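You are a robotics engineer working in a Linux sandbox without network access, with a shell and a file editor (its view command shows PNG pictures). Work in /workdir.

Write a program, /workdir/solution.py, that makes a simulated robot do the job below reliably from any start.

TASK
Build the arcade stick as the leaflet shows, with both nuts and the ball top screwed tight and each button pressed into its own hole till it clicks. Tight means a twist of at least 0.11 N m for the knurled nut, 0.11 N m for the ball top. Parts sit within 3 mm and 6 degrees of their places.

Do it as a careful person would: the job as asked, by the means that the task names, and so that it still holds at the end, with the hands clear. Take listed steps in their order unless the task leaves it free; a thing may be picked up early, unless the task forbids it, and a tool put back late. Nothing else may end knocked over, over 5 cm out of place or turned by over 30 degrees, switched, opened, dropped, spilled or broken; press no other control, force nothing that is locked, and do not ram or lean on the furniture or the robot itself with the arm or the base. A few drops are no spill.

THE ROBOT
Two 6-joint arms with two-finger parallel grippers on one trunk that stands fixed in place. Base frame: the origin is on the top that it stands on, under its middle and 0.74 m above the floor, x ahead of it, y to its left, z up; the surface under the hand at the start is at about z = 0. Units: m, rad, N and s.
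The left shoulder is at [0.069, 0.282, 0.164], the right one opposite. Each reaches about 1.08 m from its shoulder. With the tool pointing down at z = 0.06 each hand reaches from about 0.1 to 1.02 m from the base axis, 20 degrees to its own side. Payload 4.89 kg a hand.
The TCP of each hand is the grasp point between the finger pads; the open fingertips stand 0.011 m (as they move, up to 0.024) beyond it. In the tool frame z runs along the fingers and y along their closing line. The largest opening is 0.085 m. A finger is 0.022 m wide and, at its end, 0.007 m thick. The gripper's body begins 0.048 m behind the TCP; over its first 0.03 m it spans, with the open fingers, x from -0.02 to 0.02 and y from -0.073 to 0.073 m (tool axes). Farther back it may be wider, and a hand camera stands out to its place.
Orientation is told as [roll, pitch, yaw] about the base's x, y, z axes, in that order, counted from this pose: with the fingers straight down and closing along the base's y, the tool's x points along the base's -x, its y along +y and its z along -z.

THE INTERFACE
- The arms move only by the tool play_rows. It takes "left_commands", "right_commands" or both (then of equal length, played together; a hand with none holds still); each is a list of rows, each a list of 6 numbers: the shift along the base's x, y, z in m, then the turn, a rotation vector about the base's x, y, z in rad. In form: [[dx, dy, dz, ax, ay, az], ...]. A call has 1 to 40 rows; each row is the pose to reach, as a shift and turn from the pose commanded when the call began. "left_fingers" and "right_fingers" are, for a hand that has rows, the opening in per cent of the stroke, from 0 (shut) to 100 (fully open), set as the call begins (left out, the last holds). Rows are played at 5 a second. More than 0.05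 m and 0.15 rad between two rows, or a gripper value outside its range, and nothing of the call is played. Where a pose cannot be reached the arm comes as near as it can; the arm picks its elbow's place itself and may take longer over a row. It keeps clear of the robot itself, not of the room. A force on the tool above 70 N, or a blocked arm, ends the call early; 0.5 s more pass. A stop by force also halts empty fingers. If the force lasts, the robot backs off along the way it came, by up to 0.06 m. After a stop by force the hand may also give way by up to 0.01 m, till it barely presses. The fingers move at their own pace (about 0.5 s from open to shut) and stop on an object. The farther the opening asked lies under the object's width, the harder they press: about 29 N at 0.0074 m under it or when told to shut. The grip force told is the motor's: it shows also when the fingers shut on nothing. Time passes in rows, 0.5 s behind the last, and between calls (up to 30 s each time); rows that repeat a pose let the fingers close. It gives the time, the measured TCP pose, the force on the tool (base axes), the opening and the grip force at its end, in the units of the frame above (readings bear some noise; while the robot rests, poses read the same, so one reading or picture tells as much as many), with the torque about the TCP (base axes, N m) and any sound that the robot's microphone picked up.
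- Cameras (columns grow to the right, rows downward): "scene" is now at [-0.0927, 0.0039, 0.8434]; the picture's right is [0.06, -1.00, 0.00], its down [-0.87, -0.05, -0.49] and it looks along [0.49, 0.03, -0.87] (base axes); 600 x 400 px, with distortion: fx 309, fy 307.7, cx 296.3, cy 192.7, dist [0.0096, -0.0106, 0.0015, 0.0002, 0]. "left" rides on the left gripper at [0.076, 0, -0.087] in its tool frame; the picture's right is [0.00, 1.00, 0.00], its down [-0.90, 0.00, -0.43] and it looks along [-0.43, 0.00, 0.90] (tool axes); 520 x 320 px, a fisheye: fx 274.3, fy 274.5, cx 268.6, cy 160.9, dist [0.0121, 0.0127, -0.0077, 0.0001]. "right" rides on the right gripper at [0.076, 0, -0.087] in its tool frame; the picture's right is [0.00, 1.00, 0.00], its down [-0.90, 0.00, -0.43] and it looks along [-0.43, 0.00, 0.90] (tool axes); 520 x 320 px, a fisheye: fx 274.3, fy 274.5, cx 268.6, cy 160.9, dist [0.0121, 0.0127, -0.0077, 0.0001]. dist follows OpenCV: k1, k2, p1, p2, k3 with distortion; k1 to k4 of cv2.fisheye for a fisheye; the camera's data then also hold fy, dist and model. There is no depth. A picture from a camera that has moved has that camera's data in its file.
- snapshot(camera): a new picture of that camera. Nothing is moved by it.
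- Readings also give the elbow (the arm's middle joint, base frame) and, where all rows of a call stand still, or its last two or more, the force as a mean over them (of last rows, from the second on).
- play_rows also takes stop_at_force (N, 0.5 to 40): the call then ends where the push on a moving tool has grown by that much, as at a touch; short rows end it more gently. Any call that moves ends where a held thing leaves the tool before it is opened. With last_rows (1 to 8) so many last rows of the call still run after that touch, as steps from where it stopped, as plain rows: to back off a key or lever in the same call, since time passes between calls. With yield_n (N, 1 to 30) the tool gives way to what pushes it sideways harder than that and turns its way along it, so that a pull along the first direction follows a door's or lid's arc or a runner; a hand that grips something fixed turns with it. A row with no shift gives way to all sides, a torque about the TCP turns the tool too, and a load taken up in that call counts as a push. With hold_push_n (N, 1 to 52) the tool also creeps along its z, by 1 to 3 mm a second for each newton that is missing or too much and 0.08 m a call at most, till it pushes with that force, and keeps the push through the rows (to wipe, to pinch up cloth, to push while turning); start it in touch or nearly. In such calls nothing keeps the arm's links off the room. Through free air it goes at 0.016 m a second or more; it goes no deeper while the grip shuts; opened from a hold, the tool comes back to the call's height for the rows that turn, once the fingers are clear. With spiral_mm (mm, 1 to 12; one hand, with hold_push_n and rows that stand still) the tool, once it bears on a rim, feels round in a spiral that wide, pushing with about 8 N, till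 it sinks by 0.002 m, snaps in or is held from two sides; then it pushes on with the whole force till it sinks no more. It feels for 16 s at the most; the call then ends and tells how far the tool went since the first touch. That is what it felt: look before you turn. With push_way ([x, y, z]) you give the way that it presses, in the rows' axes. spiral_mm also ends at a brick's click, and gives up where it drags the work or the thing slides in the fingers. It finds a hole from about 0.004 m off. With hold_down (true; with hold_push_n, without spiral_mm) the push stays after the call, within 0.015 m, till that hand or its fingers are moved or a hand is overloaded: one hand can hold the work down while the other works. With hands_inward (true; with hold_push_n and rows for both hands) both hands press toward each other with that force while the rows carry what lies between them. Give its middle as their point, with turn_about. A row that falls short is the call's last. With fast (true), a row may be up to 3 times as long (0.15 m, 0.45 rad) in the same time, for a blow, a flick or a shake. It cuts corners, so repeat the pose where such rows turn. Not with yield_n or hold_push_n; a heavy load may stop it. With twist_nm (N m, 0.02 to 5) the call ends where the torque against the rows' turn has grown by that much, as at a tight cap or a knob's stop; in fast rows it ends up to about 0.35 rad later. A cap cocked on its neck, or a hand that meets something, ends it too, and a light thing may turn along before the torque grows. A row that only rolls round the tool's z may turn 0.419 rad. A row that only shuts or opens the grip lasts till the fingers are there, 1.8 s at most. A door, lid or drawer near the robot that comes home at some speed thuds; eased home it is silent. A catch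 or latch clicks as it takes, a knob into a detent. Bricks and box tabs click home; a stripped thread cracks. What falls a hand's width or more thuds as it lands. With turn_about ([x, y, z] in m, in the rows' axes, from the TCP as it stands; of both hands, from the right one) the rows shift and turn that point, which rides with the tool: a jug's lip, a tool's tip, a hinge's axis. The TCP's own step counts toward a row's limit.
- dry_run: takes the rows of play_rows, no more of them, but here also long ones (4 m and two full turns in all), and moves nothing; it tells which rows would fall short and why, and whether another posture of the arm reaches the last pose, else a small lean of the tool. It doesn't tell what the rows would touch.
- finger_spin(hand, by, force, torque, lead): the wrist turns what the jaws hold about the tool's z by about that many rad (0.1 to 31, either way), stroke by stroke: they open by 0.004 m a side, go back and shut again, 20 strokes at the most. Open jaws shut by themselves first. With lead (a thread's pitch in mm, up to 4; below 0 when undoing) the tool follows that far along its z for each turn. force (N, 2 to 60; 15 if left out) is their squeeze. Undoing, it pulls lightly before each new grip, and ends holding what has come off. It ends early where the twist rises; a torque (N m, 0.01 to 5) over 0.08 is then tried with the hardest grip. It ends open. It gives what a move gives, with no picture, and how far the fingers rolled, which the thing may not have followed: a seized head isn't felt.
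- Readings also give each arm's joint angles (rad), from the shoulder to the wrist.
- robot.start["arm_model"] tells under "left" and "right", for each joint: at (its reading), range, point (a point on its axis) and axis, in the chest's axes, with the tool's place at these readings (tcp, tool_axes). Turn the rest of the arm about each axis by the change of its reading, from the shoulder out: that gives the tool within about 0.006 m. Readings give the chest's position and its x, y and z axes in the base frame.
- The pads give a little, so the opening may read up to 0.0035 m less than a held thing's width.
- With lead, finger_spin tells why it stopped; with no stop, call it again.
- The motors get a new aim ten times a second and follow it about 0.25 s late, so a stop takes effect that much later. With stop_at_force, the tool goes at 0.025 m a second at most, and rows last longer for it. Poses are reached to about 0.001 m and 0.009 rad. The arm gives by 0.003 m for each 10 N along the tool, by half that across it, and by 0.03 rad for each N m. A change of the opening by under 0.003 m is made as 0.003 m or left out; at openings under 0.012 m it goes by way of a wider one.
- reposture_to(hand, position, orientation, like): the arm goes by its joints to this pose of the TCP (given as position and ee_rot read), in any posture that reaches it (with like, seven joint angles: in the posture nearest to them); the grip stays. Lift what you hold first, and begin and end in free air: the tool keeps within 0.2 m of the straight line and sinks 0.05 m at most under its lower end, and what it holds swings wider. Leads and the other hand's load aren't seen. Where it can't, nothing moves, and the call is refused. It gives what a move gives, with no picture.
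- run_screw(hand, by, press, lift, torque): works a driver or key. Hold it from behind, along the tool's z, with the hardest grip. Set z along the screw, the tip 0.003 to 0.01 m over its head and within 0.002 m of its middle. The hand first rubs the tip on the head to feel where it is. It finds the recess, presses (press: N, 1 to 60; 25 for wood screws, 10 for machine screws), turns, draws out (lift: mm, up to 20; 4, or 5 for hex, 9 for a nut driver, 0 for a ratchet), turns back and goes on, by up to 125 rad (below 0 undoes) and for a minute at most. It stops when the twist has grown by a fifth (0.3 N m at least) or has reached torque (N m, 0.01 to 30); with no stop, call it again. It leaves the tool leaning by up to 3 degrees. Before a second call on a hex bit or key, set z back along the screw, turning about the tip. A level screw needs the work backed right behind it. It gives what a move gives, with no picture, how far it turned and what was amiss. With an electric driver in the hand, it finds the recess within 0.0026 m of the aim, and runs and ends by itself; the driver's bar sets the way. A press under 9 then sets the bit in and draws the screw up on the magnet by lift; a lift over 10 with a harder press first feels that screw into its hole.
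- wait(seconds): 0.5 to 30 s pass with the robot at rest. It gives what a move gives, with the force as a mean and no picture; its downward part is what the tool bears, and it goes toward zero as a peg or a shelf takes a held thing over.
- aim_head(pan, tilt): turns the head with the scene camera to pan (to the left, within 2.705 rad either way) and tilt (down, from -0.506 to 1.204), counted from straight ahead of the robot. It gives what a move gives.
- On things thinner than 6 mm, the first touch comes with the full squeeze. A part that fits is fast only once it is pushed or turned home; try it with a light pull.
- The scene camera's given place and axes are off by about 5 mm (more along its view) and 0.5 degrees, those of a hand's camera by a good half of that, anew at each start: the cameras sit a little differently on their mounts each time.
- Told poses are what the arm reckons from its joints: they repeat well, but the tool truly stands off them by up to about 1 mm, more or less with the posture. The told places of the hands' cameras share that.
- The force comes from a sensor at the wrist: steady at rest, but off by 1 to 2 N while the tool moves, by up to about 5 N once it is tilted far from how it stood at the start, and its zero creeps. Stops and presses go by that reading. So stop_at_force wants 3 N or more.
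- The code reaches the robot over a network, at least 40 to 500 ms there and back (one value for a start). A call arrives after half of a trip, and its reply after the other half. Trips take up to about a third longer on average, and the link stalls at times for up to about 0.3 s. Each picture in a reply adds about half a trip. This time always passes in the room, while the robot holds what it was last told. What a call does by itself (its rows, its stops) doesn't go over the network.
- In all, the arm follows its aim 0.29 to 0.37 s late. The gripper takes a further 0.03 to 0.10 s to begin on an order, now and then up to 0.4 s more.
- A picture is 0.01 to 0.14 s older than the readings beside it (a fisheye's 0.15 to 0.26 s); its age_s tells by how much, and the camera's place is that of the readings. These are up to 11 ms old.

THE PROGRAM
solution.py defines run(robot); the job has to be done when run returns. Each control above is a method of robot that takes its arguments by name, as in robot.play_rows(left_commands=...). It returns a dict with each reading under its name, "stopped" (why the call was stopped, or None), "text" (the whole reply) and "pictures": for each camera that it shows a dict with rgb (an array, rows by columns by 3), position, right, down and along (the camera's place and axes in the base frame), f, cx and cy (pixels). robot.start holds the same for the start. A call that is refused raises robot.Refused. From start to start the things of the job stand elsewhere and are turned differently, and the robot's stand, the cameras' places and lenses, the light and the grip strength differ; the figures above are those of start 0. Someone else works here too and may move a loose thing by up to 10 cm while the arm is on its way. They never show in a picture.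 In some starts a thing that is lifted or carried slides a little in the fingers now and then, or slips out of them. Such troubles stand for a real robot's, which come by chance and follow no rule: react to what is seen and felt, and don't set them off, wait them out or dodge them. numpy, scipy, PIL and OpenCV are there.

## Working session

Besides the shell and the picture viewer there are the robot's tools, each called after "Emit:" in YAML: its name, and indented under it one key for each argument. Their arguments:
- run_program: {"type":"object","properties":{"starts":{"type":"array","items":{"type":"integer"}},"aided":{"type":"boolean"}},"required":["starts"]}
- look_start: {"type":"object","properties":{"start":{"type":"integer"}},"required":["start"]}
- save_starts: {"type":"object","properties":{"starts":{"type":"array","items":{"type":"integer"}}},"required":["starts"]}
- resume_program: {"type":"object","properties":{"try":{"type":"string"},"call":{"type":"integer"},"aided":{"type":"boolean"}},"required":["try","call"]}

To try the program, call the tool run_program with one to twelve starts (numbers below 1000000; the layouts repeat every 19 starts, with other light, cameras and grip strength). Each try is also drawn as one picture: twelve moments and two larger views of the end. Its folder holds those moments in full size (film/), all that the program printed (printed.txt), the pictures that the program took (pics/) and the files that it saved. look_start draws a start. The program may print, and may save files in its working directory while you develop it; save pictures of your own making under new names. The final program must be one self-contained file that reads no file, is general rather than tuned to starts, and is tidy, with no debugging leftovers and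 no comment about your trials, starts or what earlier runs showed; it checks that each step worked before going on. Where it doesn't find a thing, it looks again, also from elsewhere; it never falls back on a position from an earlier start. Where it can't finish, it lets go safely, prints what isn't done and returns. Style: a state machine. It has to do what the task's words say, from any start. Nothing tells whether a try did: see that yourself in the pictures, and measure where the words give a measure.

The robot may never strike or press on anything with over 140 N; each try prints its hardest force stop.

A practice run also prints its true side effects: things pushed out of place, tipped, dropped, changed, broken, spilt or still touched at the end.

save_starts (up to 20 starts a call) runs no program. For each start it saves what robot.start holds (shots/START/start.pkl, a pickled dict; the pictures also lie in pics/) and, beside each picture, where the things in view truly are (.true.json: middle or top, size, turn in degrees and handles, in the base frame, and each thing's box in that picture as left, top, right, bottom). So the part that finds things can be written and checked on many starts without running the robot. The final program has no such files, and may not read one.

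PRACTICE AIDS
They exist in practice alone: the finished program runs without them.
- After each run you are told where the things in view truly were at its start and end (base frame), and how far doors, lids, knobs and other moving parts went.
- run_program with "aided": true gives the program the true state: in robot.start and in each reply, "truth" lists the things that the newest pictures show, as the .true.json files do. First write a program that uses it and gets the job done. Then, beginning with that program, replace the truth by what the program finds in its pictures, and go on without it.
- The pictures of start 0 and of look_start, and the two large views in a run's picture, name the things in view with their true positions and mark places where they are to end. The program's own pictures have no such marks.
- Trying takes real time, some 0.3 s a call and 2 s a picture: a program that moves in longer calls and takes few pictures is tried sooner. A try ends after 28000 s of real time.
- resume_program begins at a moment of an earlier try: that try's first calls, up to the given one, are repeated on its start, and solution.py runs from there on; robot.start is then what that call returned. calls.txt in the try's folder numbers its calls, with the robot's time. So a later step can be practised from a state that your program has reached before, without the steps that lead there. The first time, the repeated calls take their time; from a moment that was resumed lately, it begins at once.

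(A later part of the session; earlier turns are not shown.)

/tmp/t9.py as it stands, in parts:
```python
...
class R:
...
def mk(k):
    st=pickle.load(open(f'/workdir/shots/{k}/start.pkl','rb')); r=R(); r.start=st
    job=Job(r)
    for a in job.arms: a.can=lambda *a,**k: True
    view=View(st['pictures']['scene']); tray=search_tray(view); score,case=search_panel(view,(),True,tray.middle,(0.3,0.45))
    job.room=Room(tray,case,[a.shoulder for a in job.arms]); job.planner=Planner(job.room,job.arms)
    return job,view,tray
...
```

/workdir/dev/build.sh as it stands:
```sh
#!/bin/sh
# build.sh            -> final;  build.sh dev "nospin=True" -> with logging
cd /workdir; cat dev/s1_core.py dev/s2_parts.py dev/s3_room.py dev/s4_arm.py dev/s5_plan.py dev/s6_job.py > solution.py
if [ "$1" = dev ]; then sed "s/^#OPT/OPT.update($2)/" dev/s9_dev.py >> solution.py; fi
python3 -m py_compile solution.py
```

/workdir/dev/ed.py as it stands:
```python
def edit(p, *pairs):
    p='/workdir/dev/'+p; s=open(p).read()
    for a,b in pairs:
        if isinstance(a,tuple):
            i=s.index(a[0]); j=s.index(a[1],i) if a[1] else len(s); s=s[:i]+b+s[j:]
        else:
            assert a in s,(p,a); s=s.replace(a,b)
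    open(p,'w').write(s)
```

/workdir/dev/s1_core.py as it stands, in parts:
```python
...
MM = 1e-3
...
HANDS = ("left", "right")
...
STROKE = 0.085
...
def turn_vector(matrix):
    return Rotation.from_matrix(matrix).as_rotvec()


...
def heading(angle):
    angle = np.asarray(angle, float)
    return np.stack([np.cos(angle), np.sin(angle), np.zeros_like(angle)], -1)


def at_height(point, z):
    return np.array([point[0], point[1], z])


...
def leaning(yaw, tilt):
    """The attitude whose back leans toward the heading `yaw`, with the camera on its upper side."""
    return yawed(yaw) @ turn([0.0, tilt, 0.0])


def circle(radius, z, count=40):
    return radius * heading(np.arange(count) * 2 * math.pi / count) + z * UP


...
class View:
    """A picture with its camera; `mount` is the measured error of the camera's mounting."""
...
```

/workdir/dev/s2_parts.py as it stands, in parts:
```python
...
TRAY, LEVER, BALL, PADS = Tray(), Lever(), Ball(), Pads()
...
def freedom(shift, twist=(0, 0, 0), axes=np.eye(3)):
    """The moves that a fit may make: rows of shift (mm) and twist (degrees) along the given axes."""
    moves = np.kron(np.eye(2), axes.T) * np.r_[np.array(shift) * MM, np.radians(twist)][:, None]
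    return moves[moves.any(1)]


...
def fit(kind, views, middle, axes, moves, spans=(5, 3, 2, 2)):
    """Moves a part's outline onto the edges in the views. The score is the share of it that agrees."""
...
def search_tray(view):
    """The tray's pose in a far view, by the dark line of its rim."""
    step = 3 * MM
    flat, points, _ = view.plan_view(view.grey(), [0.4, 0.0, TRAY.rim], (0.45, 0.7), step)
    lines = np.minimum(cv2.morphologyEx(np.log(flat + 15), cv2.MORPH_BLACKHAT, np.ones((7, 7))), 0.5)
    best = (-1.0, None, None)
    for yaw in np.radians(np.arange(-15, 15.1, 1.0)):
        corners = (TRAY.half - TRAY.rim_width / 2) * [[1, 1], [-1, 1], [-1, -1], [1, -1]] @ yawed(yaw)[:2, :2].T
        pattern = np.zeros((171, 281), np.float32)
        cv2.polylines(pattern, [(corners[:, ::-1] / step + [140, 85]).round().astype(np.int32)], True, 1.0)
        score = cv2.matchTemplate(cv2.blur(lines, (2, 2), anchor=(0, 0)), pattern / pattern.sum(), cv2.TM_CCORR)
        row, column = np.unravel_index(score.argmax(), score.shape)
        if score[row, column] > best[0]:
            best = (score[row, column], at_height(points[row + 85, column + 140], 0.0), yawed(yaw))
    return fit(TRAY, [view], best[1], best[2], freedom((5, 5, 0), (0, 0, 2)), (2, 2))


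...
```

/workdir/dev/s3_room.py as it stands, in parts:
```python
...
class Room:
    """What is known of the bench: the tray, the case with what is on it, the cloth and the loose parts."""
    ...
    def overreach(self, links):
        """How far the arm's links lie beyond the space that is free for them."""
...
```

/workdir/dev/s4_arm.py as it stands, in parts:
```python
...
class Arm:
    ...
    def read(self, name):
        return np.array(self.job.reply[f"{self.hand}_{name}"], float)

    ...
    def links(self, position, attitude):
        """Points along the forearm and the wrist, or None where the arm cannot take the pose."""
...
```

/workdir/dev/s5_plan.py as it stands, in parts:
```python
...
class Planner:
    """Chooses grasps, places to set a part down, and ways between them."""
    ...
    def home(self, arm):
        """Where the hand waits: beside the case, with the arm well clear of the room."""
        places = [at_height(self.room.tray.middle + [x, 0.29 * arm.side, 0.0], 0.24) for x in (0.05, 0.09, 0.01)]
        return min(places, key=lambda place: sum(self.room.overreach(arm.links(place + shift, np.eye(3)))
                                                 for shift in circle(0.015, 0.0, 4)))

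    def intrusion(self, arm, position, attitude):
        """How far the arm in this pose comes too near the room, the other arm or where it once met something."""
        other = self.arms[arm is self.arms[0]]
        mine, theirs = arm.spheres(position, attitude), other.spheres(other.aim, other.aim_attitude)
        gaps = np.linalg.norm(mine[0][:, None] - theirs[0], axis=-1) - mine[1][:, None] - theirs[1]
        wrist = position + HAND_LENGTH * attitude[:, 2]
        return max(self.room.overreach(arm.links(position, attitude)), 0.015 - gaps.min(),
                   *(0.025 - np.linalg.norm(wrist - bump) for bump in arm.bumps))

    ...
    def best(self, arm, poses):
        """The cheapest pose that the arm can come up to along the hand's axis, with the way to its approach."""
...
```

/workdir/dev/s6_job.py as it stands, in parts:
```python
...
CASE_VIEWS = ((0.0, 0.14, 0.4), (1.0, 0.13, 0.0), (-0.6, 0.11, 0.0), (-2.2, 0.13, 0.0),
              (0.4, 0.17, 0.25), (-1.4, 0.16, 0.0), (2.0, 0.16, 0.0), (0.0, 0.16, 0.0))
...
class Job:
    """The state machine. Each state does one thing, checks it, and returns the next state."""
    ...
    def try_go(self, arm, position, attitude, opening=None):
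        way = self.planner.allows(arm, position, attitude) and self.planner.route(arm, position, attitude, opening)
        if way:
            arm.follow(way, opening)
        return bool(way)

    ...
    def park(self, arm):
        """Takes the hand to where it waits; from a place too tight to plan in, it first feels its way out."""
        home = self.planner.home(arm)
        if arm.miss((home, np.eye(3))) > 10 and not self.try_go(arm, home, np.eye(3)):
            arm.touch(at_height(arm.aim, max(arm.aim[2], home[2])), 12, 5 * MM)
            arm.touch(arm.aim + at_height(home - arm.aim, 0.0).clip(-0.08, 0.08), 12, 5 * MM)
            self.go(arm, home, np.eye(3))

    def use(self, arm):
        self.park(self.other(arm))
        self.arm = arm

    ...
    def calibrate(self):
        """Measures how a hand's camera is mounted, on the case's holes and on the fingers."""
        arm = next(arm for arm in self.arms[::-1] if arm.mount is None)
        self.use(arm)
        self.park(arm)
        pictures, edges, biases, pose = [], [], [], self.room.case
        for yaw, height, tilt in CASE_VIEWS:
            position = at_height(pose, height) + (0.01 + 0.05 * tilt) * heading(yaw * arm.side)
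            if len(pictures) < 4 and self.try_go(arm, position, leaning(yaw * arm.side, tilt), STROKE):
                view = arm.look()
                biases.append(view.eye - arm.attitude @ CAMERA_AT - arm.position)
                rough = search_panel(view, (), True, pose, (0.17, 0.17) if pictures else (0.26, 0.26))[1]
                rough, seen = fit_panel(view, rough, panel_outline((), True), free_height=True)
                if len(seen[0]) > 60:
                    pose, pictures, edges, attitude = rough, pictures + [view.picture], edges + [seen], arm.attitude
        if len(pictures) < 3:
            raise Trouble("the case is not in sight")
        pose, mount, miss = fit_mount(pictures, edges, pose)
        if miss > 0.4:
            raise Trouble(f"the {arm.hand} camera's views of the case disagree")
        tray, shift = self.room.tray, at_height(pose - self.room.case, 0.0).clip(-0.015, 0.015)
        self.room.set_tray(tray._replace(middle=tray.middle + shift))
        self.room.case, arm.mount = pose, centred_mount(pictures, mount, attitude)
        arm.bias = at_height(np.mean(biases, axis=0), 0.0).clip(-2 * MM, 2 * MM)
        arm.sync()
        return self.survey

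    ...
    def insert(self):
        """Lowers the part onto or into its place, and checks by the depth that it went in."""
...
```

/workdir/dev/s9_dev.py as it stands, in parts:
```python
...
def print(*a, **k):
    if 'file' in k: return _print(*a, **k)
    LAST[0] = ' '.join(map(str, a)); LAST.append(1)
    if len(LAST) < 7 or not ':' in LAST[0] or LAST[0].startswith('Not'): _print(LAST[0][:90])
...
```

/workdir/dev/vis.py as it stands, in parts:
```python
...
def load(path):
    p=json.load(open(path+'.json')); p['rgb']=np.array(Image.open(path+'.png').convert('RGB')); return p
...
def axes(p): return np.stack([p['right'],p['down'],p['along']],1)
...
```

View /tmp/a.png

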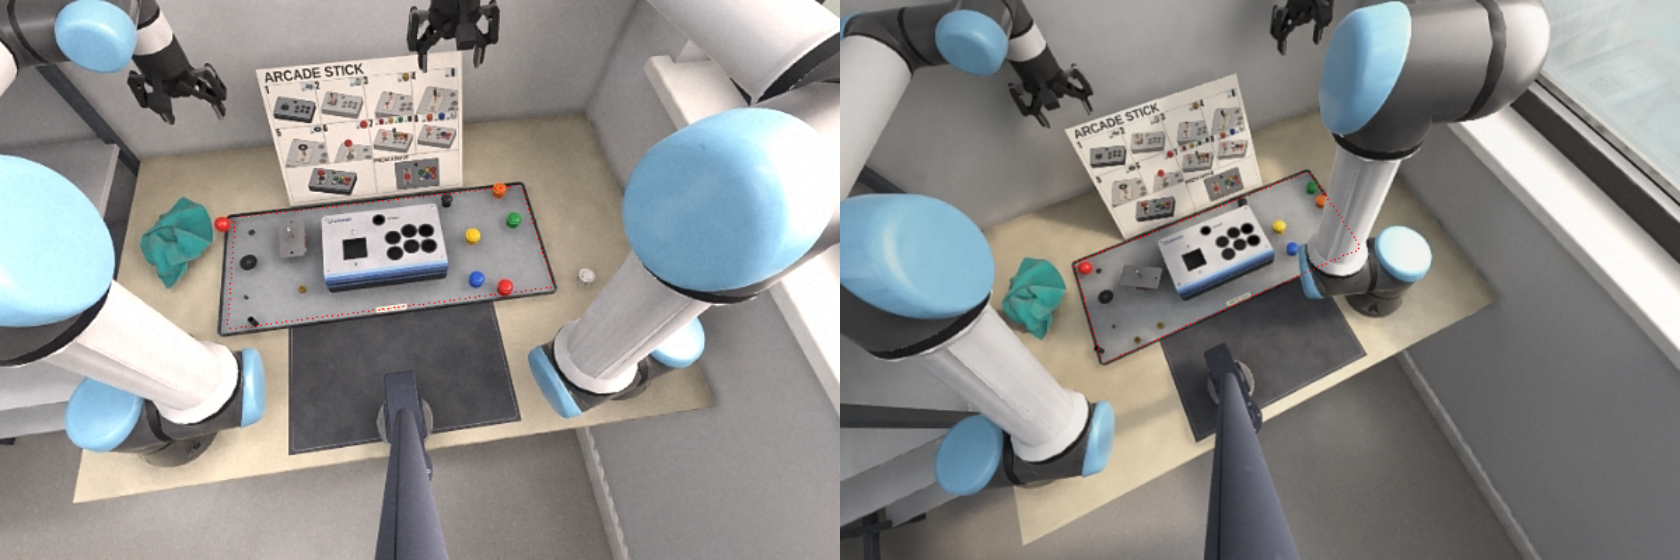

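```bash
cd /workdir; cat > /tmp/t10.py <<'E'
__name__='x'; exec(open('/tmp/t9.py').read())
TR={};CS={}
ks=sorted(int(p.split('/')[-1]) for p in glob.glob('/workdir/shots/*'))
for k in ks:
    for f in glob.glob(f'/workdir/shots/{k}/pics/*.true.json'):
        J=json.load(open(f)); J=J if isinstance(J,list) else next(v for v in J.values() if isinstance(v,list))
        for t in J:
            c=t.get('centre') or t.get('middle')
            if 'tray' in t['name']: TR[k%19]=np.array(c)
            if 'case' in t['name']: CS[k%19]=np.array(c)
print(len(TR),len(CS))
def new(picture):
    view=View(picture); tray=search_tray(view)
    along=view.axes[:,2]
    moves=np.vstack([freedom((5,5,0),(0,0,2)),np.r_[10*MM*along,0,0,0]])
    tray=fit(TRAY,[view],tray.middle,tray.axes,moves,(5,3,2,2))
    error=along*tray.middle[2]/along[2]
    view.eye=view.eye-error
    return view,tray._replace(middle=tray.middle-error),tray.middle[2]/along[2]
E=[]
for k in ks:
    st=pickle.load(open(f'/workdir/shots/{k}/start.pkl','rb')); p=st['pictures']['scene']
    v0=View(p); t0=search_tray(v0); v1,t1,e=new(p)
    if k%19 in TR: E.append((k,t0.score,t1.score,*(t0.middle-TR[k%19])[:2]/MM,*(t1.middle-TR[k%19])[:2]/MM,e/MM))
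E=np.array(E); print(len(E)); print('mean',E.mean(0)[1:]); print('sd',E.std(0)[1:]); print('min',E.min(0)[1:]); print('max',E.max(0)[1:])
print(E[np.argsort(E[:,2])[:5]]); print(E[np.isin(E[:,0],(20040,20006,20101))])
E
time python3 /tmp/t10.py
```

```text
15 19
125
mean [ 0.777  0.886 -0.621  0.948 -0.599  1.375  1.468]
sd [0.107 0.049 6.396 7.251 6.385 6.642 6.976]
min [  0.423   0.733 -23.544 -20.718 -24.699 -17.891 -20.365]
max [ 0.943  0.967 22.013 29.566 16.154 22.281 16.649]
[[20099.        0.536     0.733     2.184     6.32      3.817     4.674    -9.242]
 [20040.        0.423     0.764    22.013   -12.978    16.154    -7.651   -20.365]
 [20082.        0.758     0.765    10.5      13.022    10.483    12.242    -2.049]
 [   37.        0.759     0.767     5.136    -2.082     4.767    -1.461     1.831]
 [20063.        0.676     0.788    -2.26     -2.106    -1.929    -4.101    -7.214]]
[[20006.        0.707     0.796    -5.112   -20.718    -4.685   -17.891     6.657]
 [20040.        0.423     0.764    22.013   -12.978    16.154    -7.651   -20.365]
 [20101.        0.649     0.839    -3.81    -17.154    -3.472   -12.553    10.344]]
real	0m40.286s
user	0m38.491s
sys	0m1.906s
```

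```bash
cd /workdir/dev; cat > /tmp/e.py <<'E'
import sys; sys.path.insert(0,'/workdir/dev')
from ed import edit
edit('s2_parts.py',
('''    """The tray's pose in a far view, by the dark line of its rim."""''',
'''    """The tray's pose in a far view, by the dark line of its rim. Its size there tells how far off the camera
    really is, and the view is set right by that."""'''),
('''    return fit(TRAY, [view], best[1], best[2], freedom((5, 5, 0), (0, 0, 2)), (2, 2))
''','''    along = view.axes[:, 2]
    moves = np.vstack([freedom((5, 5, 0), (0, 0, 2)), np.r_[10 * MM * along, 0, 0, 0]])
    tray = fit(TRAY, [view], best[1], best[2], moves, (5, 3, 2, 2))
    error = along * tray.middle[2] / along[2]
    view.eye = view.eye - error
    return tray._replace(middle=tray.middle - error)
'''))
edit('s5_plan.py',
(('''        places = [at_height(self.room.tray.middle + [x, 0.29''','''    def intrusion('''),
'''        def place(x, y):
            return at_height(self.room.tray.middle + [x, y * arm.side, 0.0], 0.24)

        def cost(offset):
            near = [self.room.overreach(arm.links(place(*offset) + shift, np.eye(3)))
                    for shift in (np.zeros(3), *circle(0.015, 0.0, 4))]
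            return near[0], -offset[1], sum(near)

        return place(*min(itertools.product((0.05, 0.09, 0.01), (0.29, 0.25, 0.21)), key=cost))

'''))
edit('s6_job.py',("0.0).clip(-0.015, 0.015)","0.0).clip(-0.035, 0.035)"))
E
cat ed.py; python3 /tmp/e.py; sed -n 52,75p s5_plan.py
```

```text
def edit(p, *pairs):
    p='/workdir/dev/'+p; s=open(p).read()
    for a,b in pairs:
        if isinstance(a,tuple):
            i=s.index(a[0]); j=s.index(a[1],i) if a[1] else len(s); s=s[:i]+b+s[j:]
        else:
            assert a in s,(p,a); s=s.replace(a,b)
    open(p,'w').write(s)
    leans = {min(full, limit + more) for more in (0.03, -0.15, -0.4)} if not is_endwise(held) else set()
    for lean in sorted(leans | {0.0}):
        attitude = turn(unit(twist) * lean)
        part, lowest = (blocks_of(held)[0] @ attitude[2]).min(), (hand @ attitude[2]).min()
        cost = 6.0 * (full - lean) + 400 * max(0.0, part - lowest - 2 * MM)
        yield cost, attitude, -min(part + 3 * MM, lowest - 0.7 * MM)


class Planner:
    """Chooses grasps, places to set a part down, and ways between them."""

    def __init__(self, room, arms):
        self.room, self.arms = room, arms

    def reliefs(self, without=None):
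        relief = self.room.relief(without)
        return [widened(relief, margin * MM) for margin in (2, 4, 8)]

    def home(self, arm):
        """Where the hand waits: beside the case, with the arm well clear of the room."""
        def place(x, y):
            return at_height(self.room.tray.middle + [x, y * arm.side, 0.0], 0.24)

        def cost(offset):
```

```bash
cd /workdir; cat > /tmp/t11.py <<'E'
__name__='x'; exec(open('/tmp/t9.py').read())
import collections
ks=sorted(int(p.split('/')[-1]) for p in glob.glob('/workdir/shots/*'))
ST={k:pickle.load(open(f'/workdir/shots/{k}/start.pkl','rb')) for k in ks}
for h in HANDS:
    p=np.array([s[h+'_position'] for s in ST.values()]); e=np.array([s[h+'_ee_rot'] for s in ST.values()]); print(h,p.min(0),p.max(0),np.abs(e).max(0))
rng=np.random.default_rng(0); res=collections.Counter()
def trial(job,tag):
    P=job.planner; room=job.room
    for a in job.arms:
        def follow(way,opening=None,rest=1,a=a): a.aim,a.aim_attitude=way[-1]
        def touch(pos,*x,a=a,**k): a.aim=pos; res['felt']+=.5
        a.follow,a.touch=follow,touch
        a.miss=lambda pose,a=a: np.linalg.norm(a.aim-pose[0])/MM+100*np.linalg.norm(turn_vector(a.aim_attitude@pose[1].T))
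    try:
        for arm in job.arms[::-1]:
            job.use(arm); job.park(arm); n=0
            for yaw,height,tilt in CASE_VIEWS:
                position=at_height(room.case,height)+(0.01+0.05*tilt)*heading(yaw*arm.side)
                if n<4 and job.try_go(arm,position,leaning(yaw*arm.side,tilt),STROKE): n+=1
            res['views%d'%n]+=1
            if n<4: print(tag,arm.hand,'views',n)
            res['homey%.2f'%abs(P.home(arm)[1]-room.tray.middle[1])]+=1
    except Trouble as t: print(tag,t,[a.aim for a in job.arms],room.tray.middle); res['fail']+=1
for k in ks:
    job,view,tray=mk(k); trial(job,k); case=job.room.case
    for j in range(2):
        o=ST[ks[rng.integers(len(ks))]]; st=dict(ST[k]); e=np.r_[rng.normal(0,.009,2),0]
        for h in HANDS:
            p=np.array(o[h+'_position']); p[1]+=tray.middle[1]+.04; p[0]=min(p[0],tray.middle[0]+.33); st[h+'_position']=p
        r=R(); r.start=st; job=Job(r)
        for a in job.arms: a.can=lambda *a,**k: True
        job.room=Room(tray._replace(middle=tray.middle+e),case+np.r_[e,0],[a.shoulder for a in job.arms]); job.planner=Planner(job.room,job.arms); trial(job,(k,j))
print(res)
E
time python3 /tmp/t11.py
```

```text
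left [0.458 0.076 0.265] [0.677 0.493 0.374] [0.004 0.004 0.004]
right [ 0.464 -0.47   0.264] [ 0.674 -0.036  0.372] [0.007 0.004 0.004]
Counter({'views4': 954, 'homey0.29': 947, 'felt': 24.0, 'homey0.25': 6, 'homey0.21': 1})
real	5m7.193s
user	5m6.688s
sys	0m0.611s
```

```bash
cd /workdir; dev/build.sh dev ""; awk 'length>120' dev/s[1-6]*.py | wc -l
```

```text
0
```

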